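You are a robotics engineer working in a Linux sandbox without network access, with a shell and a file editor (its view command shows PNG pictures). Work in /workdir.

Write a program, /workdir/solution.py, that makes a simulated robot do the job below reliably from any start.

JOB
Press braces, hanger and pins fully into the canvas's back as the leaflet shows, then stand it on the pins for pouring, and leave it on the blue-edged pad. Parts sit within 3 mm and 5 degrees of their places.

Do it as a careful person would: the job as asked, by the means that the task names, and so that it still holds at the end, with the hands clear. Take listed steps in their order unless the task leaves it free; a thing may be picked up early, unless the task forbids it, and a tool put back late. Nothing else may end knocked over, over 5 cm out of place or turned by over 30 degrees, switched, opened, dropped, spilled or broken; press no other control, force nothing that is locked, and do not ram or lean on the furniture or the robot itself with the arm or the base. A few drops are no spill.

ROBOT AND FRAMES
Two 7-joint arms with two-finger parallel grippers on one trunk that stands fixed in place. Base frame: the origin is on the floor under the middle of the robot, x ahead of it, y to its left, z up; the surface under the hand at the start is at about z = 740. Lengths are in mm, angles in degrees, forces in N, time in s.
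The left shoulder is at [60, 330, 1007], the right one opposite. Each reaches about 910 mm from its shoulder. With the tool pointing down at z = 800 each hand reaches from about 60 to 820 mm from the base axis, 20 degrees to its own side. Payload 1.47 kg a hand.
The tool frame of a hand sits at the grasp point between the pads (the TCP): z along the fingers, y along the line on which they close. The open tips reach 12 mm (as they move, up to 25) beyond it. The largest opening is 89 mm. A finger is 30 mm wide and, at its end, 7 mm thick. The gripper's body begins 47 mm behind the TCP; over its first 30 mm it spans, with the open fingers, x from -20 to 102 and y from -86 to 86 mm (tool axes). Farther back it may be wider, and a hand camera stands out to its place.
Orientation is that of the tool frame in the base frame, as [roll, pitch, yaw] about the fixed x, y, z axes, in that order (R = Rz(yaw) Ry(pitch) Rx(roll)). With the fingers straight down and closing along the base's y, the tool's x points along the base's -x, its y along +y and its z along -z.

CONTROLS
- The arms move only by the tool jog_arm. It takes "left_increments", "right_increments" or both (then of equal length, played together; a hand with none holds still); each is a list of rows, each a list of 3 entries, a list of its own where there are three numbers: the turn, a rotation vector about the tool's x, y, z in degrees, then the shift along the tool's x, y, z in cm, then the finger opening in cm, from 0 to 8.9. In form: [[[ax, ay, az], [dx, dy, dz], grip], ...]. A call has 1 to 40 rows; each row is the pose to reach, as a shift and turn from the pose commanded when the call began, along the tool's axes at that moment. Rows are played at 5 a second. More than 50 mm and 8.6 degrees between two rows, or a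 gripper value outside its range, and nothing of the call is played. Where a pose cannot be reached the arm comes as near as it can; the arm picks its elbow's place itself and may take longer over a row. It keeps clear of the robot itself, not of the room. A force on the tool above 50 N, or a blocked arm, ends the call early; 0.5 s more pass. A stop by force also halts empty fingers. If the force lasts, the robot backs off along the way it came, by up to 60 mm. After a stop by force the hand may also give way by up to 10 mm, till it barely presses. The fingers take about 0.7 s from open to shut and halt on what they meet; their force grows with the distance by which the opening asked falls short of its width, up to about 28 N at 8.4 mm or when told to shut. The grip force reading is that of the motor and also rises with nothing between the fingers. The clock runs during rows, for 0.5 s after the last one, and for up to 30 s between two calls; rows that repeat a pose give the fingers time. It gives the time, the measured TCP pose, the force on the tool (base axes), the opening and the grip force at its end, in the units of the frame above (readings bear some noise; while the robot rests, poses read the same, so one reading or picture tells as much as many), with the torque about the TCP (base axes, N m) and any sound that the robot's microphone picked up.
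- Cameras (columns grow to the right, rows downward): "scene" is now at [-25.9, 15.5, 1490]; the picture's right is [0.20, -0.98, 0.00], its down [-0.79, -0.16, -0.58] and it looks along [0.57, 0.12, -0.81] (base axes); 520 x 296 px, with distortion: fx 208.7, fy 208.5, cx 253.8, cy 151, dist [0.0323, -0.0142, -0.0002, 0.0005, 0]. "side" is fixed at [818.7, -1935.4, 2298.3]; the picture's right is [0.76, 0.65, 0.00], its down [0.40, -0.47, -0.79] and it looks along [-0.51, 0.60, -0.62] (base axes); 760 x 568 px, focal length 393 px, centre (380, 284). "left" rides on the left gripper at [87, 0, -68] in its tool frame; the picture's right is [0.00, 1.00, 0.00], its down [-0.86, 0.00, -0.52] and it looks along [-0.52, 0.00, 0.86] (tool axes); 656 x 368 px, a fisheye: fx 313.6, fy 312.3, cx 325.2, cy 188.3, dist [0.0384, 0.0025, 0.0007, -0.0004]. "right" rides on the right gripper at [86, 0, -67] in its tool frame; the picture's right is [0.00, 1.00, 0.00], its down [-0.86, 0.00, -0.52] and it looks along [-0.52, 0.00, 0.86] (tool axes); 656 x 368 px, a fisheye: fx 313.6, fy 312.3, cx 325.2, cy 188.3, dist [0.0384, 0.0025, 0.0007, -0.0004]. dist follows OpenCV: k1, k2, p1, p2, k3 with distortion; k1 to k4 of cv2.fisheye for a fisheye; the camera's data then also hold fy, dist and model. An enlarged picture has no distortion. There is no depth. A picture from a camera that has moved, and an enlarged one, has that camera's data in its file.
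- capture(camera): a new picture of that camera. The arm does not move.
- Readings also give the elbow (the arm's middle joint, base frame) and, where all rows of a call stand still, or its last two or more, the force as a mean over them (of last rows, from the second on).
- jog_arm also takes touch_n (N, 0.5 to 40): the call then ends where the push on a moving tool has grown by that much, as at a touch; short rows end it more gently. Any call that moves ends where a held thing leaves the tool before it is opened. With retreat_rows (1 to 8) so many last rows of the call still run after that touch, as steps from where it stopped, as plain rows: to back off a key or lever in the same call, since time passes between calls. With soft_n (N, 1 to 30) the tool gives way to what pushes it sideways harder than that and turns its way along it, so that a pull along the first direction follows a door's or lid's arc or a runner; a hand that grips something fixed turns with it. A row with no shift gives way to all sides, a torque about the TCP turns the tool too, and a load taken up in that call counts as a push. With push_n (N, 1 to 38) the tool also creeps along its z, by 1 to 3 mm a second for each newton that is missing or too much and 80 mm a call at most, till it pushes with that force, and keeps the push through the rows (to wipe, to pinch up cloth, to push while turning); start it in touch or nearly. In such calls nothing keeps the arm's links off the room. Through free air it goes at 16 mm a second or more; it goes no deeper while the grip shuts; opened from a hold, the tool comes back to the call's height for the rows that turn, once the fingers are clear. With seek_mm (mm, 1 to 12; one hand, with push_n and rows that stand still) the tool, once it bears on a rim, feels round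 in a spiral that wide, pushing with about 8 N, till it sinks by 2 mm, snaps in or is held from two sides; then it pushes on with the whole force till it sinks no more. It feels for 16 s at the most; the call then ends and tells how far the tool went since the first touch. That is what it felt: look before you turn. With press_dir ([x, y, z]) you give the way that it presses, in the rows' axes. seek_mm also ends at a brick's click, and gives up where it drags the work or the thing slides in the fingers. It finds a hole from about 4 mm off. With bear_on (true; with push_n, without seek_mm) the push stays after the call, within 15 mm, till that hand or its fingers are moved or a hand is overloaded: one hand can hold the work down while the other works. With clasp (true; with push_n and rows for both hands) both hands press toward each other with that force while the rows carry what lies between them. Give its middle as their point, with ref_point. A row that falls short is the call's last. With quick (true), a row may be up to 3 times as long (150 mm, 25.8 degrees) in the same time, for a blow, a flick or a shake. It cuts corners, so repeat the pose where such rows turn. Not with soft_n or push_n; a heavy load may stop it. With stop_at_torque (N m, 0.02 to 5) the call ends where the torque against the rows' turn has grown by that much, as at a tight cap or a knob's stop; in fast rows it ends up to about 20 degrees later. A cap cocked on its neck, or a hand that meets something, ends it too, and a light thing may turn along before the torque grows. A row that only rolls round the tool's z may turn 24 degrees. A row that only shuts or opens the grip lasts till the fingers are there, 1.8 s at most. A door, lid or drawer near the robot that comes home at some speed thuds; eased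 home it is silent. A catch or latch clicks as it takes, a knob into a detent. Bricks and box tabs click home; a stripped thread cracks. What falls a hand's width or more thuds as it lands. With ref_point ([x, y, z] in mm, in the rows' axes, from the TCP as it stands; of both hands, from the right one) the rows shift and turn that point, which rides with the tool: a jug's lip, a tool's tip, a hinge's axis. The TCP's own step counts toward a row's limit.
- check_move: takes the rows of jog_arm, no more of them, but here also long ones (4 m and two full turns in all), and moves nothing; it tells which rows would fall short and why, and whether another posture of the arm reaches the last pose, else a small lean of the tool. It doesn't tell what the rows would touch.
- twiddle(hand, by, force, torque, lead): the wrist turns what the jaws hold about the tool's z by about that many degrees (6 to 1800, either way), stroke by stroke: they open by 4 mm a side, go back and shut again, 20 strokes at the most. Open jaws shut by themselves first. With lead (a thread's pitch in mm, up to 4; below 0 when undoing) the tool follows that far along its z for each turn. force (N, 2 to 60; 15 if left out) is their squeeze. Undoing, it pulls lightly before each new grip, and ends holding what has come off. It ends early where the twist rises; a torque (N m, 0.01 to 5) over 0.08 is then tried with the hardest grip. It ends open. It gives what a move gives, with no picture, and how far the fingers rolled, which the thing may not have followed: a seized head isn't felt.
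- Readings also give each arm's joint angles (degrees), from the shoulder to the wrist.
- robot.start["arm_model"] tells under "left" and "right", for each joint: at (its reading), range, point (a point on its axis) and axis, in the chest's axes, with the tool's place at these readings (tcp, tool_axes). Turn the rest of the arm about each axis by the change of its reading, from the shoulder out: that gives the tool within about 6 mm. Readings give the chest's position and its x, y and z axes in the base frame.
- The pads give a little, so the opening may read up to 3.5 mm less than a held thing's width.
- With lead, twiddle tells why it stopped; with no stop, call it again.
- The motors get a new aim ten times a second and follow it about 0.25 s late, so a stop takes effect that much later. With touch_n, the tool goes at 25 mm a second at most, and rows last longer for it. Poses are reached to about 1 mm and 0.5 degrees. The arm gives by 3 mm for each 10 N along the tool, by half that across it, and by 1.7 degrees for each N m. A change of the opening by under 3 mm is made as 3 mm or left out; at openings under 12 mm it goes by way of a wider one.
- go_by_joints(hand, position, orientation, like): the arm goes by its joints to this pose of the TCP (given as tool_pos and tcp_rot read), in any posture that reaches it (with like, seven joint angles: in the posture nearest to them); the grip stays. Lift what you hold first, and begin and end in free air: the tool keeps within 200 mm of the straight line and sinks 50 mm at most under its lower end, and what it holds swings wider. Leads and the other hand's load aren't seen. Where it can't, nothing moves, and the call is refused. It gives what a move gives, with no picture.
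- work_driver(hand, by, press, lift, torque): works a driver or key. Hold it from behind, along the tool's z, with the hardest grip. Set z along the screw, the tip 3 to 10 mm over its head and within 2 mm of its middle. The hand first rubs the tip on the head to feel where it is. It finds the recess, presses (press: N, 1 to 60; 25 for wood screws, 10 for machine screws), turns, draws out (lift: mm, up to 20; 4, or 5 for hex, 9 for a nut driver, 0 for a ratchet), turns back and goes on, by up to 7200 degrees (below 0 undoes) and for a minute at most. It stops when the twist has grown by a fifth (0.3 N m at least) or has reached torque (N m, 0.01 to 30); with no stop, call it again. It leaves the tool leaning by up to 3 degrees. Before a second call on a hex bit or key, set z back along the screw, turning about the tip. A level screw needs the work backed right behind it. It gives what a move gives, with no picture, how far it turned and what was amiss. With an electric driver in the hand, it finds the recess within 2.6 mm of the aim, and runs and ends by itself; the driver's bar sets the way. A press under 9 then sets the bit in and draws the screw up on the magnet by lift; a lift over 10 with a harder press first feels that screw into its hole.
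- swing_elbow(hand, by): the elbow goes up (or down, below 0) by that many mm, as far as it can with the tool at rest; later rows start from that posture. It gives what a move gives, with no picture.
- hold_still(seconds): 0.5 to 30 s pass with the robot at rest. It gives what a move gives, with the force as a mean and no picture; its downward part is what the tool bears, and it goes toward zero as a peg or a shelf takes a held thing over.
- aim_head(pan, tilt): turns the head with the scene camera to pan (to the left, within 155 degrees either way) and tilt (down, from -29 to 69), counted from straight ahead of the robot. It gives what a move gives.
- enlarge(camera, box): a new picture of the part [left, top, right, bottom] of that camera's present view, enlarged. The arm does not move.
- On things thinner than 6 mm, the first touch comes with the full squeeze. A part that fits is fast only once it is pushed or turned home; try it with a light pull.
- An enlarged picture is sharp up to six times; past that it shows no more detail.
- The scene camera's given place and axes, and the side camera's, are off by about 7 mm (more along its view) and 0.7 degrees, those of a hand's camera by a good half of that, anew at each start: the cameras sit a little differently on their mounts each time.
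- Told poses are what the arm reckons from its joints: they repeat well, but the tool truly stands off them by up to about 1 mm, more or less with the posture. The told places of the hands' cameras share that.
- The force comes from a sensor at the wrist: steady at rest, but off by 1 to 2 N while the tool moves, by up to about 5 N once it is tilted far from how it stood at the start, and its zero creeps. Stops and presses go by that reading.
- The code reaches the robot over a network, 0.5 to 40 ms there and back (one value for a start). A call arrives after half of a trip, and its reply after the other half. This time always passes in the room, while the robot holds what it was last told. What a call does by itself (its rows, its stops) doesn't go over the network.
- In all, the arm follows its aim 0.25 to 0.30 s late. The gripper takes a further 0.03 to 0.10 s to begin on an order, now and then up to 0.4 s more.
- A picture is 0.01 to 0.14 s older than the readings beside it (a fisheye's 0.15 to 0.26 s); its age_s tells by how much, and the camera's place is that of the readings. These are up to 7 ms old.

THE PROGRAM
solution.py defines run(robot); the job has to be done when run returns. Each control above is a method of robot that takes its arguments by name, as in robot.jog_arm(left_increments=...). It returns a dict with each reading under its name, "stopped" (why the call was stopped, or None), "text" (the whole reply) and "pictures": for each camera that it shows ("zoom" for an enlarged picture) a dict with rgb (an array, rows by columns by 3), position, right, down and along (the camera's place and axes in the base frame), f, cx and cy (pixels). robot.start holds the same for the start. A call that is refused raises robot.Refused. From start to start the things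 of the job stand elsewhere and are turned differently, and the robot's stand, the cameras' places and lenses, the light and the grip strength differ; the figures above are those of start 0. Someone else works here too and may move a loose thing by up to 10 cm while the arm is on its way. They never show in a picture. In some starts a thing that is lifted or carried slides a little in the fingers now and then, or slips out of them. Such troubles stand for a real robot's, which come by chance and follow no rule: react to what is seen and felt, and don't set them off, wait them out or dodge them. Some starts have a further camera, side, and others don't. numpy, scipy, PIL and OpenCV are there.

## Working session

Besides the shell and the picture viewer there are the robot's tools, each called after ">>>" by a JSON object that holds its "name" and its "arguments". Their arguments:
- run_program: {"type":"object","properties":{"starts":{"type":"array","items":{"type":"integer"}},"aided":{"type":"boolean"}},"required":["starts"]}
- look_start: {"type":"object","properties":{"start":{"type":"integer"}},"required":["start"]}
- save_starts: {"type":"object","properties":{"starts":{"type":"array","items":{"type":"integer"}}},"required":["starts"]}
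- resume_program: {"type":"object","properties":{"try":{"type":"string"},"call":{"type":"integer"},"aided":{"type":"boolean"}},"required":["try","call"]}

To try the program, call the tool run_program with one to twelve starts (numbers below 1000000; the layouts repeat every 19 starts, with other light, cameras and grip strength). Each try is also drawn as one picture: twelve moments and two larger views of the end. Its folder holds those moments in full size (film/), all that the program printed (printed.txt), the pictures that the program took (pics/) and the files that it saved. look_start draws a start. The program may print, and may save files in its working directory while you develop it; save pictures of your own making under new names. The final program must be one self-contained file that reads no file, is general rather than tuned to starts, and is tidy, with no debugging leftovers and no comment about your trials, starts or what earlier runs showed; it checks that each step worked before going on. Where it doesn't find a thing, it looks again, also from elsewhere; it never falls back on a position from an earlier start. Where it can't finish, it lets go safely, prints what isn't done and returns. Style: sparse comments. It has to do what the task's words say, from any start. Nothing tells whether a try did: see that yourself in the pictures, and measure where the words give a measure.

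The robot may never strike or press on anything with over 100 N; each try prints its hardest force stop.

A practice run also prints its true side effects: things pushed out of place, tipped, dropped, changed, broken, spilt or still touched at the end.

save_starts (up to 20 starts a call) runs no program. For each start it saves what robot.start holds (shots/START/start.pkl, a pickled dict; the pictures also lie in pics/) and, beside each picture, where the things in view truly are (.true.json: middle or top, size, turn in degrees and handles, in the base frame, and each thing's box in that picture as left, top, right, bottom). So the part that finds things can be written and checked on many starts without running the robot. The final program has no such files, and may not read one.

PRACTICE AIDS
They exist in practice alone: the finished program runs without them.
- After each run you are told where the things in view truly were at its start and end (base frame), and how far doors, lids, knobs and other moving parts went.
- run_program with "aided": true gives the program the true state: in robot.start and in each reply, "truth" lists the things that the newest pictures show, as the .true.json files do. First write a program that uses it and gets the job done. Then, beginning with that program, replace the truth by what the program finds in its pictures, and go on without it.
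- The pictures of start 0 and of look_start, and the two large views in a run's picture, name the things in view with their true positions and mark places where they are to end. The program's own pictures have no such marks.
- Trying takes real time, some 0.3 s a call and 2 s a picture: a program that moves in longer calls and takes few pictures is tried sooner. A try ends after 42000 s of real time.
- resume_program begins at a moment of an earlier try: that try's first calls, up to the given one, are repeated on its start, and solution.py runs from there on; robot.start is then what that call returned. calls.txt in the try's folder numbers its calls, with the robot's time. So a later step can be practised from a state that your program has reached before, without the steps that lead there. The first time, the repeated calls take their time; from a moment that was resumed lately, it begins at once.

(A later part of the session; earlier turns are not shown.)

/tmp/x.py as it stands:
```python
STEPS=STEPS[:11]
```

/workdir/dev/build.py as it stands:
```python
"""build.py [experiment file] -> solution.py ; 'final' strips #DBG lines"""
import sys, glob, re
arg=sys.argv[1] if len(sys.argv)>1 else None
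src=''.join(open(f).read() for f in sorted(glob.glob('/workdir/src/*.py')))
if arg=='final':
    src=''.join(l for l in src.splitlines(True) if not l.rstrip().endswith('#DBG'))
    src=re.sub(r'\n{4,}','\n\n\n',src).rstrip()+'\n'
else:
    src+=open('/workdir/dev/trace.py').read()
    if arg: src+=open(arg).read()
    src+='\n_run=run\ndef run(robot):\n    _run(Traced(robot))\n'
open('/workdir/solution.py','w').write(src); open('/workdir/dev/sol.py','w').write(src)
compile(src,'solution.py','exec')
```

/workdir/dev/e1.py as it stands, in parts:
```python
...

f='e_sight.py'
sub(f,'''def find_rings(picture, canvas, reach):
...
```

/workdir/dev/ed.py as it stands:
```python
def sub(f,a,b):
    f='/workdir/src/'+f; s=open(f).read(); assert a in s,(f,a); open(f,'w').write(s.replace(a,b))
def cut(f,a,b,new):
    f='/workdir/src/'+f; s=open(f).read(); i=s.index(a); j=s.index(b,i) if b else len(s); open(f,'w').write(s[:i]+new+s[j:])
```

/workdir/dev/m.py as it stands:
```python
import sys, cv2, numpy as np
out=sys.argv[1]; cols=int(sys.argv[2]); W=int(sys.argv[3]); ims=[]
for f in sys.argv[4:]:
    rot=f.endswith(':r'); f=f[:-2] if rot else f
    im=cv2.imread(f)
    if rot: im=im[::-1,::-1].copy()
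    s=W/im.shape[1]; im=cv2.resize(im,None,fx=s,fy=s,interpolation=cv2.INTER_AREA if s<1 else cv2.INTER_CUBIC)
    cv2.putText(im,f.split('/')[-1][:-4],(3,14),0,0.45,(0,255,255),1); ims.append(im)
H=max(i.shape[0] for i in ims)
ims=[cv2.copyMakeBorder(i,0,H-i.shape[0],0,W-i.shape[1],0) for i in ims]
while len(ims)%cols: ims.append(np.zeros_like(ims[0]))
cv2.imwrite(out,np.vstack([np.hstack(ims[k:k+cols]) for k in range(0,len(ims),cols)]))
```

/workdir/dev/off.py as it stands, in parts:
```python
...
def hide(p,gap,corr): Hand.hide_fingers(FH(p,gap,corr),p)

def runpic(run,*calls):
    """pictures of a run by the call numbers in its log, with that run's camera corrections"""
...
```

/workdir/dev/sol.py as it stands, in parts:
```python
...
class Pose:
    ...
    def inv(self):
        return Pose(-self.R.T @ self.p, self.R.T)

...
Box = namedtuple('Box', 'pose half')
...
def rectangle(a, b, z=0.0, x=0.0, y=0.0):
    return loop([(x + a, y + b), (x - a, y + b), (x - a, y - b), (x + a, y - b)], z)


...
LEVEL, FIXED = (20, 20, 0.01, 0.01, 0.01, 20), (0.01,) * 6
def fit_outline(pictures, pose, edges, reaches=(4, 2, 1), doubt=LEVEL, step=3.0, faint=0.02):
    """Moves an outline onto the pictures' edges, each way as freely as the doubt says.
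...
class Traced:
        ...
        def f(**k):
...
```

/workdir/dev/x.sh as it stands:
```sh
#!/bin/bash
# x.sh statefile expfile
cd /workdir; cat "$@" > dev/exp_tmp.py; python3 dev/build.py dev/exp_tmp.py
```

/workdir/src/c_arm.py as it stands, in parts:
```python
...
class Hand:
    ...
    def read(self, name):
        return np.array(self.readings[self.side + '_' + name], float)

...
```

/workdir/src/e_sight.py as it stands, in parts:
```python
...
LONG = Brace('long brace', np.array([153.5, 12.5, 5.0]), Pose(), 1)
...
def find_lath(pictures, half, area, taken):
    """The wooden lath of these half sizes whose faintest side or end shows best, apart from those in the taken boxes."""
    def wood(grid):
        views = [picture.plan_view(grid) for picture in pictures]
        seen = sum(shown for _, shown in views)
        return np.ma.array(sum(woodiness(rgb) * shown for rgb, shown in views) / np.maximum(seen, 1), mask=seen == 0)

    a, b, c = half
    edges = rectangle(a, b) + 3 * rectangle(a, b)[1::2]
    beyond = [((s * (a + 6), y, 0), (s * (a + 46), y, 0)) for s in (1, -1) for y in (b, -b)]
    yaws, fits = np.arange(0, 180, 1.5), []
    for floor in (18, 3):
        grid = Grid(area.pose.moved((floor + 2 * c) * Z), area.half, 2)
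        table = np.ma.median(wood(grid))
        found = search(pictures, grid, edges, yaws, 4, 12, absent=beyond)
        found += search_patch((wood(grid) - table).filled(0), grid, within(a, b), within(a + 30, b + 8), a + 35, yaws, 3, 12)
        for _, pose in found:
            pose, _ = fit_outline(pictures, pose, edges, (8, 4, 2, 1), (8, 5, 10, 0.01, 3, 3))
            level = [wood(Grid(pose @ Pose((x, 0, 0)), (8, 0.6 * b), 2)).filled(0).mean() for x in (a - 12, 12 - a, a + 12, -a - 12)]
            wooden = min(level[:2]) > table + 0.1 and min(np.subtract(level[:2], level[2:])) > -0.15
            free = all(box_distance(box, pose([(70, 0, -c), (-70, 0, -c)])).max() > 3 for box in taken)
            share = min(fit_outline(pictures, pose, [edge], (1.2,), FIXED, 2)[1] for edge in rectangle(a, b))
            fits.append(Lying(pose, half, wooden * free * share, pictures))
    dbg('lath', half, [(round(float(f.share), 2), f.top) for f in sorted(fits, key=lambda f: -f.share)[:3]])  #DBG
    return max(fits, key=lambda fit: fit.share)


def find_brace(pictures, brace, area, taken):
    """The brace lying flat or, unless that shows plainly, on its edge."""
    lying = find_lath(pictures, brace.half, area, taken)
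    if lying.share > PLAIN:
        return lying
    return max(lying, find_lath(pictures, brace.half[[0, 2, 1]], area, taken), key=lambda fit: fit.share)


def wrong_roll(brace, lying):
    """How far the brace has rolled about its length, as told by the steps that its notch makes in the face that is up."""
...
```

View /workdir/dev/a.png

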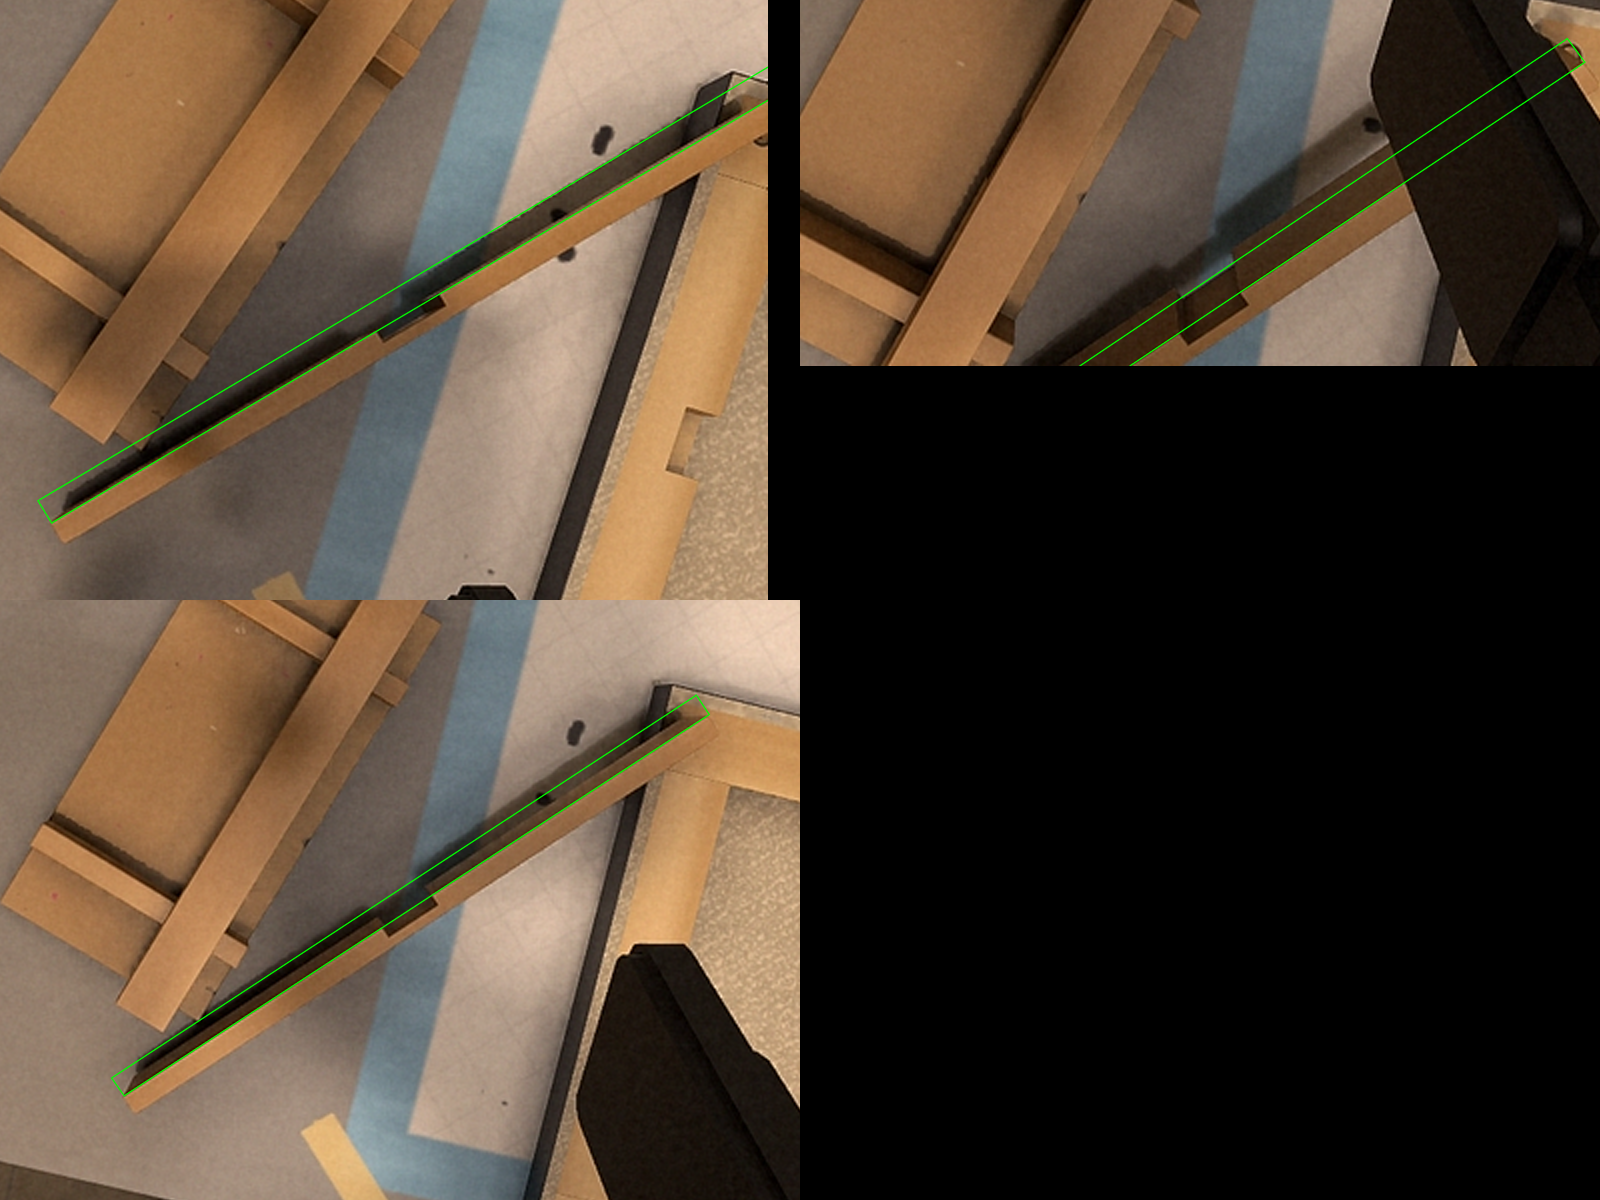

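```bash
cd /workdir; cat > /tmp/e.py <<'E'
from ed import *
sub('e_sight.py','''        for _, pose in found:
            pose, _ = fit_outline(pictures, pose, edges, (8, 4, 2, 1), (8, 5, 10, 0.01, 3, 3))
''','''        poses = [fit_outline(pictures, pose, edges, (8, 4, 2, 1), doubt)[0] for _, pose in found]
        if b < c:
            poses += [fit_outline(pictures, pose @ Pose(y * Y), edges, (5, 2, 1), doubt)[0] for pose in poses for y in (2 * b, -2 * b)]
        for pose in poses:
''')
sub('e_sight.py',"yaws, fits = np.arange(0, 180, 1.5), []","yaws, doubt, fits = np.arange(0, 180, 1.5), (8, 5, 10, 0.01, 3, 3), []")
E
cd dev; ./py /tmp/e.py; cd ..; python3 dev/build.py; cat > /tmp/v.py <<'E'
from off import *
for r,cs,b in (('050_start74',(209,214,218),LONG),('050_start83',(209,214,218),LONG)):
    st=open(sorted(glob.glob('/workdir/runs/%s/state*.py'%r),key=lambda f:int(f.split('state')[1][:-3]))[-1]).read()
    import re
    pad=eval(re.findall(r'b\.pad=(.*)',st)[0]); th=eval(re.findall(r'b\.things\.update\((.*)\)',st)[0])
    ps=runpic(r,*cs)
    for p in ps: hide(p,89,p.told.inv()@p.camera)
    t=time.time()
    l=find_brace(ps,b,Box(pad@Pose((10,340,0)),(270,200)),[th[n] for n in('short brace',) if n in th and b is LONG])
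    print(r,l[:3],wrong_roll(b,l),time.time()-t)
E
dev/py /tmp/v.py | cut -c1-260; ls runs/050_start7[46]/state* runs/050_start83/state*; sed -n 195,205p runs/050_start74/log.txt | cut -c1-120;  sed -n 364,371p runs/050_start76/log.txt | cut -c1-120; sed -n 204,211p runs/050_start83/log.txt | cut -c1-120
```

```text
lath [153.5  12.5   5. ] [(0.17, <[533.6 448.8 765. ] [  0.    2.3 162.1]>), (0.14, <[550.  364.9 766.5] [ -0.    0.4 137.1]>), (0.11, <[598.2 324.7 757.4] [-0.  -1.   0.4]>)]
lath [153.5   5.   12.5] [(0.22, <[526.7 378.2 774.3] [ -0.    4.2 137.7]>), (0.13, <[526.6 378.  773. ] [  0.    3.5 137.5]>), (0.0, <[542.6 376.8 774. ] [ -0.    3.3 137.5]>)]
notch 2.6 [0.09, 0.1]
notch -2.6 [2.0, 1.95]
050_start74 (<[526.7 378.2 774.3] [ -0.    4.2 137.7]>, array([153.5,   5. ,  12.5]), np.float64(0.2235165370519958)) 90 10.820865631103516
lath [153.5  12.5   5. ] [(0.38, <[578.4 208.1 772.8] [ -0.   -0.4 167. ]>), (0.32, <[583.7 209.1 779. ] [  0.   -3.7 165.8]>), (0.22, <[576.9 205.  771.6] [ -0.    0.1 165.7]>)]
lath [153.5   5.   12.5] [(0.0, <[580.1 220.4 772.1] [  0.    0.4 166.7]>), (0.0, <[586.7 250.7 778.7] [-0.   3.2  2.5]>), (0.0, <[571.4 152.2 758.5] [ 0.  -0.1 -0.1]>)]
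notch 0 [0.35, 1.22]
050_start83 (<[578.4 208.1 772.8] [ -0.   -0.4 167. ]>, array([153.5,  12.5,   5. ]), np.float64(0.37961506774024506)) 0 11.094089984893799
runs/050_start74/state10.py
runs/050_start74/state115.py
runs/050_start74/state145.py
runs/050_start74/state167.py
runs/050_start74/state45.py
runs/050_start74/state54.py
runs/050_start74/state93.py
runs/050_start76/state108.py
runs/050_start76/state136.py
runs/050_start76/state160.py
runs/050_start76/state293.py
runs/050_start76/state40.py
runs/050_start76/state50.py
runs/050_start76/state86.py
runs/050_start76/state9.py
runs/050_start83/state115.py
runs/050_start83/state145.py
runs/050_start83/state167.py
runs/050_start83/state44.py
runs/050_start83/state54.py
runs/050_start83/state9.py
runs/050_start83/state93.py
  #190 252s jog l [677.8, 460.9, 785.4] [179.9, -0.2, -18.0] F [0.5, 0.4, 0.3] g 24.80 q [-12, 43, -1, 85, 1, 51, -30]  
  #191 255s jog l [592.5, 292.5, 808.9] [-179.9, -0.3, -43.3] F [0.6, 0.4, -0.4] g 24.80 q [-3, 24, 7, 113, -4, 43, -36]
INJECTED long brace [592.5, 292.5, 808.9] [-179.9, -0.3, -43.3]
  #192 256s jog l [592.8, 291.7, 809.1] [180.0, -0.3, -43.3] F [0.6, -0.1, 0.4] g 34.80 q [-3, 24, 7, 113, -4, 43, -36] 
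  #193 258s jog l [592.7, 291.7, 809.1] [180.0, -0.3, -43.3] F [0.8, -0.1, 0.2] g 0.00 q [-3, 24, 7, 113, -4, 43, -36]  
TROUBLE fitting the long brace the long brace slipped in the fingers call 194
  #195 262s jog l [593.1, 292.1, 859.4] [180.0, -0.3, -43.3] F [0.7, 0.0, 0.4] g 0.00 q [-3, 19, 8, 111, -3, 50, -37]   
  #196 262s jog l [593.0, 292.3, 869.3] [180.0, -0.3, -43.3] F [0.9, 0.0, -0.1] g 0.00 q [-3, 18, 8, 110, -3, 51, -37]  
  #197 264s go_ l [492.4, 107.4, 1055.4] [179.9, -29.1, -26.9] F [0.6, -0.2, 0.1] g 0.00 q [25, -19, 2, 133, 1, 37, -1] 
  #198 265s jog l [495.4, 109.5, 1053.2] [179.9, -29.1, -26.7] F [0.7, 0.1, 0.1] g 0.00 q [25, -18, 2, 133, 1, 37, -1]  
  #200 267s jog l [495.4, 109.5, 1053.2] [179.9, -29.1, -26.8] F [0.6, -0.3, -0.1] g 88.80 q [25, -18, 2, 133, 1, 37, -1
INJECTED short brace [526.7, 425.7, 808.7] [-180.0, 0.0, 12.6]
  #350 464s jog l [526.7, 425.4, 808.6] [-180.0, 0.1, 12.5] F [-0.1, -0.2, 0.0] g 34.70 q [-10, 15, -2, 126, 1, 38, 0]  
  #351 465s jog l [526.7, 425.4, 808.6] [-180.0, 0.1, 12.5] F [-0.2, -0.2, 0.0] g 0.00 q [-10, 15, -2, 126, 1, 38, 0]   
TROUBLE fitting the short brace the short brace slipped in the fingers call 352
  #353 469s jog l [526.5, 425.2, 858.6] [-180.0, 0.0, 12.5] F [-0.1, -0.2, 0.0] g 0.00 q [-10, 10, -2, 124, 0, 46, 1]   
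  #354 470s jog l [525.9, 426.2, 870.1] [-180.0, 0.1, 12.5] F [-0.1, -0.3, -0.1] g 0.00 q [-10, 8, -2, 124, 0, 48, 0]   
  #355 472s go_ l [445.4, 164.6, 1061.8] [-180.0, -28.9, -23.0] F [0.0, -0.3, -0.1] g 0.00 q [26, -33, -2, 142, -2, 42, 
  #356 474s jog l [445.0, 161.9, 1060.5] [-179.7, -29.3, -23.6] F [0.0, -0.4, -0.1] g 0.00 q [26, -33, -2, 143, -2, 41, 
INJECTED long brace [660.8, 181.7, 808.5] [-179.9, 0.0, -20.7]
  #193 260s jog l [661.0, 181.6, 808.7] [180.0, 0.0, -20.6] F [-0.3, 0.0, 0.3] g 34.80 q [10, 39, 5, 89, -4, 52, -4]   
  #194 262s jog l [661.0, 181.6, 808.7] [180.0, 0.0, -20.6] F [-0.5, 0.0, 0.1] g 0.00 q [10, 39, 5, 89, -4, 52, -4]   
TROUBLE fitting the long brace the long brace slipped in the fingers call 195
  #196 265s jog l [660.9, 181.6, 858.8] [180.0, 0.0, -20.6] F [-0.4, 0.0, 0.0] g 0.00 q [10, 35, 6, 87, -4, 59, -5]   
  #197 266s jog l [661.2, 182.6, 869.8] [180.0, 0.0, -20.6] F [-0.7, 0.1, 0.1] g 0.00 q [10, 34, 6, 86, -4, 60, -5]   
  #198 268s go_ l [551.2, -8.8, 1052.0] [-179.9, -28.9, -34.5] F [-0.7, 0.1, 0.4] g 0.00 q [31, 3, 4, 111, 0, 38, 0]   
  #199 270s jog l [549.9, -10.1, 1052.0] [-179.9, -28.9, -34.5] F [-0.6, -0.3, 0.3] g 0.00 q [31, 3, 4, 111, -1, 38, 1] 
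```

```bash
cd /workdir; cat > /tmp/e.py <<'E'
from ed import *
sub('e_sight.py','''            share = min(fit_outline(pictures, pose, [edge], (1.2,), FIXED, 2)[1] for edge in rectangle(a, b))
''','''            shares = [fit_outline(pictures, pose, [edge], (1.2,), FIXED, b / 6)[1] for edge in rectangle(a, b)]
            share = min(*shares[::2], np.mean(shares[1::2]) if b < c else min(shares))
''')
E
cd dev; ./py /tmp/e.py; cd ..; echo 'RESUMED=196
del STEPS[9:]' > /tmp/x.py; dev/x.sh runs/050_start74/state167.py /tmp/x.py; dev/py /tmp/v.py | cut -c1-200 | head -5
```

```text
lath [153.5  12.5   5. ] [(0.17, <[533.6 448.8 765. ] [  0.    2.3 162.1]>), (0.14, <[550.  364.9 766.5] [ -0.    0.4 137.1]>), (0.11, <[598.2 324.7 757.4] [-0.  -1.   0.4]>)]
lath [153.5   5.   12.5] [(0.65, <[545.3 360.7 774. ] [ -0.    3.6 137.6]>), (0.65, <[545.3 360.7 774.1] [  0.    3.6 137.6]>), (0.63, <[545.3 360.7 774.1] [  0.    3.6 137.6]>)]
notch 2.6 [0.13, 0.11]
notch -2.6 [2.6, 2.01]
050_start74 (<[545.3 360.7 774. ] [ -0.    3.6 137.6]>, array([153.5,   5. ,  12.5]), np.float64(0.6531199957465494)) 90 11.582217693328857
```

>>> {"name": "resume_program", "arguments": {"try": "runs/050_start74", "call": 196, "aided": true}}

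```text
start 74: the program ran to its end; ended at 500 s after 148 calls; force stops 0; side effects: none; picture: runs/051_start74/film.png
truly, at the start (base frame, mm): blue-edged pad top [605.0, 120.0, 740.0], turned -90.0 degrees; pouring canvas middle [618.0, 134.0, 749.0], turned -171.0 degrees; long brace middle [601.0, 486.0, 765.0], turned -18.0 degrees; short brace middle [583.0, 433.0, 765.0], turned -108.0 degrees; sawtooth hanger middle [785.0, -250.0, 746.0], turned 113.0 degrees; red push pin middle [450.0, -319.0, 750.0], turned 172.0 degrees; red push pin middle [440.0, -219.0, 750.0], turned 146.0 degrees; red push pin middle [588.0, -281.0, 750.0], turned -84.0 degrees; red push pin middle [417.0, -143.0, 750.0], turned -109.0 degrees; pin block middle [580.0, -195.0, 750.0], turned -90.0 degrees; brace rest middle [592.0, 459.0, 750.0], turned -108.0 degrees
truly, at the end (base frame, mm): blue-edged pad top [605.0, 120.0, 740.0], turned -90.0 degrees; pouring canvas middle [535.0, 90.0, 749.0], turned 90.0 degrees; long brace middle [535.0, 90.0, 753.0], turned 90.0 degrees; short brace middle [535.0, 90.0, 753.0], turned -90.0 degrees; red push pin middle [450.0, -319.0, 750.0], turned 172.0 degrees; red push pin middle [440.0, -219.0, 750.0], turned 146.0 degrees; red push pin middle [588.0, -281.0, 750.0], turned -84.0 degrees; red push pin middle [417.0, -143.0, 750.0], turned -109.0 degrees; brace rest middle [592.0, 459.0, 750.0], turned -108.0 degrees
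The canvas stands on its pins on the pad.
```

```bash
cd /workdir; grep -v ' pic \|^canvas\|^back up' runs/051_start74/log.txt | sed 's/ q \[/ [/' | cut -c1-170 | awk '/^lath/{f=1} f' | grep -v 'go_ l\|jog l.*g 88' | head -42; dev/py dev/m.py dev/a.png 4 400 runs/051_start74/film/*.png 2>&1 | tail -1; ls runs/051_start74/film | head -20
```

```text
lath [153.5  12.5   5. ] [(0.23, <[550.3 364.7 766.7] [ -0.    0.4 137.1]>), (0.16, <[533.5 448.6 764.3] [  0.    2.5 162.1]>), (0.11, <[604.3 329.8 770.9] [-0.  -0.5  0.
lath [153.5   5.   12.5] [(0.79, <[545.6 360.5 774.3] [ -0.    3.3 137.5]>), (0.78, <[545.6 360.5 774.3] [  0.    3.3 137.5]>), (0.78, <[545.6 360.5 774.3] [  0.    3.3 1
notch 2.60 [0.09, 0.07]
notch -2.60 [2.74, 2.35]
lath [153.5  12.5   5. ] [(0.26, <[543.3 352.1 771.2] [  0.   -1.4 137.6]>), (0.26, <[549.2 365.8 753.7] [  0.   -0.3 137. ]>), (0.0, <[555.3 359.9 760.5] [ -0.    0.3 -4
lath [153.5   5.   12.5] [(0.76, <[544.9 360.8 774.2] [ -0.    4.  137.5]>), (0.76, <[544.9 360.8 774.2] [ -0.    4.  137.5]>), (0.61, <[545.5 360.2 778.6] [ -0.    4.5 1
notch 2.60 [0.1, 0.09, 0.13]
notch -2.60 [2.32, 2.15, 2.19]
   -> <[544.9 360.8 774.2] [ -0.    4.  137.5]> [153.5   5.   12.5] 0.76 90 [{'centre': [546.0, 360.0, 762.0], 'yaw': -42.0, 'tilt': 94}]
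notch 2.60 [0.1, 0.09, 0.13]
notch -2.60 [2.32, 2.15, 2.19]
  #227 314s jog l [604.2, 306.9, 841.5] [179.8, -3.9, -42.7] F [0.4, 0.0, 0.2] g 20.80 [-3, 21, 5, 112, 2, 44, -42]   
pick <[544.9 360.8 774.2] [  0.   -4.  -42.5]> <[545.3 360.8 774.6] [ -0.   -4.  -42.5]> 0.93
  #230 316s jog l [605.0, 306.8, 817.6] [180.0, -4.1, -42.7] F [0.6, 0.1, 0.7] g 20.80 [-3, 24, 5, 113, 1, 40, -42]   
  #231 316s jog l [604.4, 307.0, 815.9] [179.9, -4.0, -42.1] F [0.3, 0.1, 0.1] g 20.80 [-3, 24, 4, 113, 1, 40, -42]   
  #232 318s jog l [603.9, 306.7, 796.9] [-179.9, -4.3, -42.7] F [0.4, 0.2, 0.3] g 20.80 [-3, 26, 5, 114, 1, 37, -42] {'touch_n': 4}  
  #233 320s jog l [603.9, 306.7, 796.9] [-179.9, -4.3, -42.7] F [0.6, 0.0, 0.3] g 10.00 [-3, 26, 5, 114, 1, 37, -42]   
  #234 326s jog l [453.7, 89.8, 823.3] [179.8, -0.1, -179.9] F [0.6, -0.1, -0.4] g 10.00 [0, 13, 32, 129, -11, 40, -140]   
turn brace 90 0 0 [Plan(number=0, posture=array([ -42.18,   20.73,   77.25,  125.32,  -25.74,   53.02, -129.44]), cost=np.float64(1.6406423783420108)), Plan(number=0, pos
  #235 330s jog l [453.8, 108.4, 867.1] [-135.1, -0.1, -180.0] F [0.3, -0.3, -0.1] g 10.00 [-74, 68, 85, 141, -45, 33, -139]   
  #236 332s go_ r [534.4, -304.4, 1002.3] [-155.7, -1.9, -12.8] F [-0.1, -0.1, -0.3] g 88.80 [-14, -4, 7, 119, 28, 64, -7]   
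  #237 334s go_ r [616.4, 10.0, 924.3] [-134.7, 0.3, 0.5] F [0.2, 0.1, -0.2] g 88.80 [18, 29, 3, 95, 54, 53, -14]   
  #238 335s jog r [617.4, 9.8, 924.5] [-134.7, 0.2, 0.4] F [-0.1, 0.0, -0.4] g 88.80 [18, 29, 3, 95, 54, 53, -14]   
  #239 336s jog r [617.4, 9.9, 924.4] [-134.7, 0.2, 0.4] F [-0.1, 0.0, -0.4] g 41.20 [18, 29, 3, 95, 54, 53, -14]   
  #240 338s jog r [616.6, 59.3, 874.6] [-134.7, 0.0, 0.3] F [-0.3, 0.1, -0.7] g 41.20 [21, 37, 5, 92, 57, 46, -14]   
  #241 339s jog r [617.0, 73.2, 861.5] [-134.7, 0.0, 0.3] F [-0.1, -0.2, -0.3] g 41.20 [22, 39, 6, 90, 57, 45, -14] {'touch_n': 4}  
  #242 343s jog r [616.8, 73.2, 861.6] [-134.7, -0.1, 0.2] F [0.2, 0.2, 0.0] g 24.80 [22, 39, 6, 90, 57, 44, -14]   
  #243 344s jog l [453.9, 108.6, 866.7] [-135.2, -0.2, 179.9] F [0.6, 0.2, 0.5] g 26.00 [-74, 68, 85, 141, -45, 33, -139]   
  #244 346s jog l [453.7, 172.6, 930.8] [-135.2, -0.2, 179.9] F [0.6, 0.0, 0.4] g 26.00 [-87, 72, 98, 140, -38, 49, -144]   
  #249 354s jog l [299.8, 499.2, 1008.0] [-179.9, -0.1, 35.0] F [0.4, -0.1, 0.6] g 26.00 [-38, -37, 2, 143, 1, 74, -2]   
  #250 361s jog r [534.3, 8.5, 810.0] [179.9, -0.1, -90.4] F [0.1, -0.1, -0.6] g 24.80 [64, 37, -33, 99, 25, 52, 110]   
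  #251 362s jog r [533.9, 21.0, 819.3] [179.8, -0.2, -90.3] F [-0.1, -0.2, -0.6] g 24.80 [65, 38, -35, 96, 26, 54, 111]   
held <[-82.7  -0.2  16.6] [180.    0.1  -0.1]> 0.95
check canvas <[534.9  90.5 758. ] [ 0.  -0.  89.7]> 0.85 [0.84 0.85]
  #254 364s jog r [535.0, 8.2, 789.9] [-179.8, 0.5, -89.9] F [0.0, -0.3, -1.0] g 24.80 [64, 39, -33, 100, 28, 49, 108]   
  #255 366s jog r [533.8, 7.6, 789.3] [-179.8, -0.1, -90.8] F [0.1, -0.3, -0.8] g 24.80 [64, 39, -34, 100, 27, 50, 109]   
  #256 367s jog r [534.1, 7.5, 789.0] [179.6, 0.3, -90.2] F [0.1, -0.3, -0.9] g 24.80 [64, 39, -33, 99, 28, 50, 108]   
  #257 368s jog r [534.3, 7.5, 777.7] [-179.9, 1.0, -90.2] F [-0.3, -1.1, 1.2] g 24.80 [63, 40, -32, 100, 29, 48, 107] {'touch_n': 4}  
lay 4.52 [0.43 0.02 0.05]
  #258 376s jog r [535.3, 7.8, 775.7] [-179.9, 0.2, -90.2] F [1.5, 0.0, 3.7] g 24.80 [63, 41, -32, 100, 28, 48, 108] {'push_n': 5, 'press_dir': [0.01745240643728351, 0.00
wiggled 1.36 [-0.05  0.06  0.12]
  #259 378s jog r [535.8, 8.3, 775.4] [-179.9, 0.4, -90.2] F [-0.2, -1.1, 6.7] g 24.80 [63, 41, -32, 99, 28, 48, 108] {'push_n': 8, 'press_dir': [0.003490651415223732, 0.
python3.13: can't open file '/workdir/dev/dev/m.py': [Errno 2] No such file or directory
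00_0s.png
01_23s.png
02_47s.png
03_70s.png
04_94s.png
05_120s.png
06_156s.png
07_196s.png
08_255s.png
09_330s.png
10_409s.png
11_500s.png
```

```bash
cd /workdir; echo 'RESUMED=354
del STEPS[9:]' > /tmp/x.py; dev/x.sh runs/050_start76/state293.py /tmp/x.py
```

```text
(no output)
```

>>> {"name": "resume_program", "arguments": {"try": "runs/050_start76", "call": 354, "aided": true}}

```text
start 76: the program ran to its end; ended at 604 s after 93 calls; force stops 0; side effects: none; picture: runs/052_start76/film.png
truly, at the start (base frame, mm): blue-edged pad top [555.0, 170.0, 740.0], turned -90.0 degrees; pouring canvas middle [537.0, 176.0, 749.0], turned 12.0 degrees; long brace middle [556.0, 511.0, 765.0], turned 17.0 degrees; short brace middle [572.0, 457.0, 765.0], turned -73.0 degrees; sawtooth hanger middle [658.0, -286.0, 746.0], turned 73.0 degrees; red push pin middle [465.0, -203.0, 750.0], turned -89.0 degrees; red push pin middle [653.0, -155.0, 750.0], turned -53.0 degrees; red push pin middle [625.0, -220.0, 750.0], turned -75.0 degrees; red push pin middle [493.0, -286.0, 750.0], turned -97.0 degrees; brace rest middle [564.0, 484.0, 750.0], turned -73.0 degrees; pin block middle [548.0, -138.0, 750.0], turned -97.0 degrees; leaflet middle [884.0, 271.0, 873.0], turned -85.0 degrees
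truly, at the end (base frame, mm): blue-edged pad top [555.0, 170.0, 740.0], turned -90.0 degrees; pouring canvas middle [486.0, 149.0, 749.0], turned 90.0 degrees; long brace middle [486.0, 149.0, 753.0], turned -90.0 degrees; short brace middle [486.0, 149.0, 753.0], turned -90.0 degrees; sawtooth hanger middle [658.0, -286.0, 746.0], turned 73.0 degrees; red push pin middle [465.0, -203.0, 750.0], turned -89.0 degrees; red push pin middle [653.0, -155.0, 750.0], turned -53.0 degrees; red push pin middle [625.0, -220.0, 750.0], turned -75.0 degrees; red push pin middle [493.0, -286.0, 750.0], turned -97.0 degrees; brace rest middle [564.0, 484.0, 750.0], turned -73.0 degrees
While fitting the short brace: the short brace has shifted in the fingers.
The canvas stands on its pins on the pad.
```

```bash
cd /workdir; echo 'RESUMED=197
del STEPS[9:]' > /tmp/x.py; dev/x.sh runs/050_start83/state167.py /tmp/x.py
```

```text
(no output)
```

>>> {"name": "resume_program", "arguments": {"try": "runs/050_start83", "call": 197, "aided": true}}

```text
start 83: the program ran to its end; ended at 700 s after 272 calls; force stops 0; side effects: none; picture: runs/053_start83/film.png
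truly, at the start (base frame, mm): blue-edged pad top [655.0, -30.0, 740.0], turned -90.0 degrees; pouring canvas middle [677.0, 31.0, 749.0], turned 179.0 degrees; long brace middle [633.0, 290.0, 765.0], turned 3.0 degrees; short brace middle [636.0, 234.0, 765.0], turned -87.0 degrees; sawtooth hanger middle [683.0, -508.0, 746.0], turned -43.0 degrees; red push pin middle [521.0, -414.0, 750.0], turned -178.0 degrees; red push pin middle [648.0, -354.0, 750.0], turned -170.0 degrees; red push pin middle [767.0, -302.0, 750.0], turned -118.0 degrees; red push pin middle [659.0, -390.0, 750.0], turned -51.0 degrees; brace rest middle [634.0, 262.0, 750.0], turned -87.0 degrees; pin block middle [548.0, -329.0, 750.0], turned -90.0 degrees
truly, at the end (base frame, mm): blue-edged pad top [655.0, -30.0, 740.0], turned -90.0 degrees; pouring canvas middle [586.0, -32.0, 749.0], turned 90.0 degrees; long brace middle [586.0, -32.0, 753.0], turned 90.0 degrees; short brace middle [586.0, -32.0, 753.0], turned -90.0 degrees; sawtooth hanger middle [683.0, -508.0, 746.0], turned -43.0 degrees; red push pin middle [521.0, -414.0, 750.0], turned -178.0 degrees; red push pin middle [648.0, -354.0, 750.0], turned -170.0 degrees; red push pin middle [767.0, -302.0, 750.0], turned -118.0 degrees; red push pin middle [659.0, -390.0, 750.0], turned -51.0 degrees; pin block middle [548.0, -329.0, 750.0], turned -90.0 degrees
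While fitting the long brace: the hands cannot meet.
The canvas stands on its pins on the pad.
```

```bash
cd /workdir; for r in 052_start76 053_start83; do echo == $r; grep '^lath\|^notch\|^   -> .*153\|^   -> .*115\|^pick\|^turn\|^held\|TROUBLE\|^lay [0-9]\|^wig' runs/$r/log.txt | cut -c1-170 | head -34; done; grep -B6 -A8 'TROUBLE' runs/052_start76/log.txt | sed 's/ q \[/ [/' | cut -c1-150
```

```text
== 052_start76
lath [115.   12.5   5. ] [(0.84, <[484.3 379.1 747.9] [-0.  -0.7  4.4]>), (0.59, <[484.6 379.4 748.8] [-0.  -0.8  4.4]>), (0.56, <[484.9 379.1 747.9] [-0.   0.   4.2]>)]
notch 0 [0.63, 1.16]
lath [115.   12.5   5. ] [(0.75, <[485.  379.6 748.5] [   0.     0.5 -175.9]>), (0.75, <[485.1 379.6 748. ] [ 0.  -0.1  4.1]>), (0.72, <[485.1 379.6 748. ] [   0.     0.1
notch 0 [1.1, 1.8, 0.87]
   -> <[485.  379.6 748.5] [   0.     0.5 -175.9]> [115.   12.5   5. ] 0.75 180 []
notch 0 [1.1, 1.8, 0.87]
pick <[485.  379.6 748.5] [-0.  -0.5  4.1]> <[485.9 379.7 749.3] [-0.  -0.5  4.3]> 0.87
turn brace 180 25 -12 [Plan(number=0, posture=array([ 14.14,  12.25,   6.77, 111.55,  -1.39,  56.17,  21.63]), cost=np.float64(0.40238387037328727)), Plan(number=0, postu
held <[-48.8  -1.2  16.1] [-179.7    0.5   -0.4]> 0.56
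TROUBLE fitting the short brace the short brace has shifted in the fingers call 415
== 053_start83
lath [153.5  12.5   5. ] [(0.37, <[578.2 208.4 773.9] [  0.    0.2 167.2]>), (0.29, <[584.9 209.9 782.5] [  0.   -5.  165.3]>), (0.2, <[576.2 204.7 771. ] [ -0.    0.5 16
lath [153.5   5.   12.5] [(0.3, <[564.9 202.9 771.5] [  0.    0.2 167.2]>), (0.29, <[578.4 201.7 776.8] [  0.   -0.5 167. ]>), (0.28, <[575.5 199.7 769.5] [  0.   -0.5 16
lath [153.5  12.5   5. ] [(0.4, <[598.  231.9 774.2] [   0.    -2.4 -177.1]>), (0.39, <[580.  205.9 761.4] [  0.    1.  -15.4]>), (0.39, <[580.  205.9 761.4] [  0.    1. 
lath [153.5   5.   12.5] [(0.24, <[581.1 198.3 771.2] [  0.    8.  -15.6]>), (0.24, <[577.9 199.1 769.4] [  0.    4.4 -15.5]>), (0.23, <[577.8 199.1 769.3] [ -0.    4.3 -
lath [153.5  12.5   5. ] [(0.0, <[686.9 -14.1 770. ] [ 0.  -0.4 82.4]>), (0.0, <[ 700.  -245.4  757.7] [ -0.   -0.5 179.6]>), (0.0, <[ 686.7 -245.5  757.5] [-0.   0.3 -0.
lath [153.5   5.   12.5] [(0.09, <[450.8  -6.8 757.5] [ 0.  -0.  89.7]>), (0.0, <[615.  164.7 782.1] [ -0.    0.9 162.8]>), (0.0, <[598.1 170.  782.1] [ -0.    0.6 163. ]
lath [153.5  12.5   5. ] [(0.03, <[518.9 707.6 763.5] [-0.  -0.2  0.6]>), (0.03, <[516.6 705.6 756.1] [ 0.  -0.9 -0.1]>), (0.02, <[548.  703.5 759.4] [ 0.  -1.1 -0.4]>)]
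lath [153.5   5.   12.5] [(0.21, <[580.1 680.8 755.1] [0.  1.2 0.4]>), (0.18, <[783.6 681.  754.4] [ 0.  -0.7 -0.3]>), (0.18, <[783.1 682.1 750.9] [ 0.  -0.6 -0.2]>)]
lath [153.5  12.5   5. ] [(0.02, <[507.2 702.8 755.7] [ 0.  -1.1 -0.1]>), (0.02, <[508.4 702.4 770. ] [-0.   0.3 -0. ]>), (0.0, <[586.7 639.1 772.8] [-0.   1.2  0.5]>)]
lath [153.5   5.   12.5] [(0.08, <[523.1 755.5 767.9] [-0.   0.5  0.5]>), (0.07, <[507.  745.4 768.5] [0.  0.2 0.6]>), (0.07, <[521.6 749.6 775.4] [0.  1.1 0.5]>)]
lath [153.5  12.5   5. ] [(0.31, <[ 657.3 -238.   771.4] [0.  2.5 0.6]>), (0.24, <[ 657.4 -238.7  771.2] [0.  2.6 0.2]>), (0.07, <[ 664.2 -235.4  762.4] [0.  1.  0.2]>)]
lath [153.5   5.   12.5] [(0.13, <[ 621.5 -293.6  769.5] [  0.    2.6 178.5]>), (0.12, <[ 620.9 -283.3  768.8] [ -0.    2.4 178.3]>), (0.1, <[ 633.  -203.1  756.7] [-0.  
lath [153.5  12.5   5. ] [(0.29, <[ 650.2 -228.4  772.4] [ 0. -4.  0.]>), (0.25, <[ 655.3 -228.4  771. ] [-0.   0.9 -0. ]>), (0.08, <[ 666.1 -228.6  744.3] [-0.   1.6 -0.
lath [153.5   5.   12.5] [(0.14, <[ 610.1 -203.2  756.3] [ -0.   -0.8 179.8]>), (0.13, <[ 613.4 -203.8  762.7] [-0.   2.6  0. ]>), (0.13, <[ 606.9 -203.8  763.6] [  0.   
notch 0 [0.03, 0.02, 0.05]
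   -> <[598.  231.9 774.2] [   0.    -2.4 -177.1]> [153.5  12.5   5. ] 0.40 180 [{'centre': [583.0, 206.0, 770.0], 'yaw': -16.0, 'tilt': 24}]
notch 0 [0.03, 0.02, 0.05]
pick <[598.  231.9 774.2] [-0.   2.4  2.9]> <[598.  233.1 773.6] [-0.   2.3  2.7]> 0.79
TROUBLE fitting the long brace the hands cannot meet call 306
lath [153.5  12.5   5. ] [(0.0, <[598.  234.7 774.7] [-0.   2.   2.7]>), (0.0, <[574.3 187.6 751.1] [0.  0.5 0. ]>), (0.0, <[580.7 187.7 751.4] [ 0.  -0.   0.2]>)]
lath [153.5   5.   12.5] [(0.06, <[626.  143.1 760.9] [ 0.  -0.3 -0.1]>), (0.0, <[571.2 153.3 761.2] [ 0.  -0.3 -0.1]>), (0.0, <[578.7 153.4 761.5] [-0.   0.5 -0.5]>)]
lath [153.5  12.5   5. ] [(0.68, <[574.1 186.5 749.3] [0.  0.1 0.3]>), (0.68, <[574.1 186.6 749.2] [0.  0.1 0.3]>), (0.47, <[575.9 182.3 755.4] [ 0.  -1.  -0.5]>)]
notch 0 [0.35, 1.5, 0.71]
notch 0 [0.35, 1.5, 0.71]
   -> <[574.1 186.5 749.3] [0.  0.1 0.3]> [153.5  12.5   5. ] 0.68 0 [{'centre': [574.0, 187.0, 745.0], 'yaw': 0.0, 'tilt': 0}]
notch 0 [0.35, 1.5, 0.71]
pick <[574.1 186.5 749.3] [  -0.    -0.1 -179.7]> <[574.2 186.6 749.6] [  -0.    -0.  -179.9]> 0.96
held <[-81.5  -0.4  15.5] [-179.9   -0.3    0.1]> 0.95
lay 2.73 [-0.01 -0.06  0.  ]
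wiggled 0.84 [0.36 0.   0.  ]
lath [115.   12.5   5. ] [(0.87, <[636.4 235.5 768.5] [-0.  -0.2  3.2]>), (0.87, <[636.4 235.5 768.4] [-0.  -0.2  3.2]>), (0.18, <[606.6 151.8 754.7] [  0.    1.1 169.9]>
notch 0 [0.01, 0.03]
notch 0 [0.01, 0.03]
   -> <[636.4 235.5 768.5] [-0.  -0.2  3.2]> [115.   12.5   5. ] 0.87 0 [{'centre': [636.0, 236.0, 765.0], 'yaw': -87.0, 'tilt': 0}]
  #410 554s go_ l [299.7, 500.6, 1007.1] [179.7, -0.2, 35.0] F [0.0, -0.5, -0.2] g 40.70 [-39, -37, 3, 143, 2, 74, -2]   
  #411 555s jog l [300.3, 499.1, 1007.1] [-179.5, 0.2, 34.9] F [0.0, -0.5, -0.1] g 40.70 [-39, -37, 3, 142, 2, 74, -2]   
  #412 560s jog r [441.5, 147.8, 809.5] [179.9, 0.0, -179.7] F [0.4, 0.0, -0.6] g 24.80 [13, 52, 53, 89, -44, 62, -104]   
  #413 561s jog r [451.6, 148.2, 819.7] [179.9, 0.0, -179.5] F [-0.1, 0.4, -0.4] g 24.80 [12, 52, 54, 86, -45, 65, -105]   
  #415 pic {'camera': 'right', 'box': [264, 0, 384, 309]}
held <[-48.8  -1.2  16.1] [-179.7    0.5   -0.4]> 0.56
TROUBLE fitting the short brace the short brace has shifted in the fingers call 415
  #416 563s jog r [441.6, 148.2, 810.4] [-179.6, 0.1, 179.7] F [0.0, -0.4, -0.7] g 24.80 [13, 52, 54, 88, -46, 64, -103]   
  #417 565s jog r [441.1, 148.1, 776.7] [180.0, 0.4, -179.7] F [0.1, 0.1, 0.7] g 24.80 [13, 55, 52, 89, -48, 60, -102] {'touch_n': 4} stopped in row 8
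  #418 568s jog r [441.2, 148.2, 776.7] [-179.9, -0.1, -179.7] F [0.3, -0.1, -0.2] g 38.00 [14, 55, 52, 89, -48, 60, -102]   
  #419 569s jog r [440.6, 147.4, 826.2] [-179.9, -0.1, -179.8] F [0.3, -0.3, -0.2] g 38.00 [12, 50, 54, 88, -44, 65, -104]   
  #420 570s jog r [439.9, 147.4, 870.3] [179.9, 0.0, -179.6] F [0.6, -0.4, 0.0] g 38.00 [11, 47, 57, 87, -41, 69, -106]   
  #421 572s go_ r [509.2, -271.1, 947.0] [-179.3, 18.0, 77.9] F [0.5, -0.2, -0.1] g 38.00 [-14, 5, 30, 115, -19, 71, -54]   
  #422 575s go_ r [300.4, -499.5, 1007.3] [179.7, 0.0, -35.0] F [0.5, -0.2, -0.2] g 38.00 [-39, -37, 3, 142, 2, 74, -2]   
  #423 576s jog r [300.4, -500.5, 1007.0] [-179.6, 0.1, -35.0] F [0.5, 0.0, 0.0] g 38.00 [-39, -36, 2, 142, 2, 74, -2]   
```

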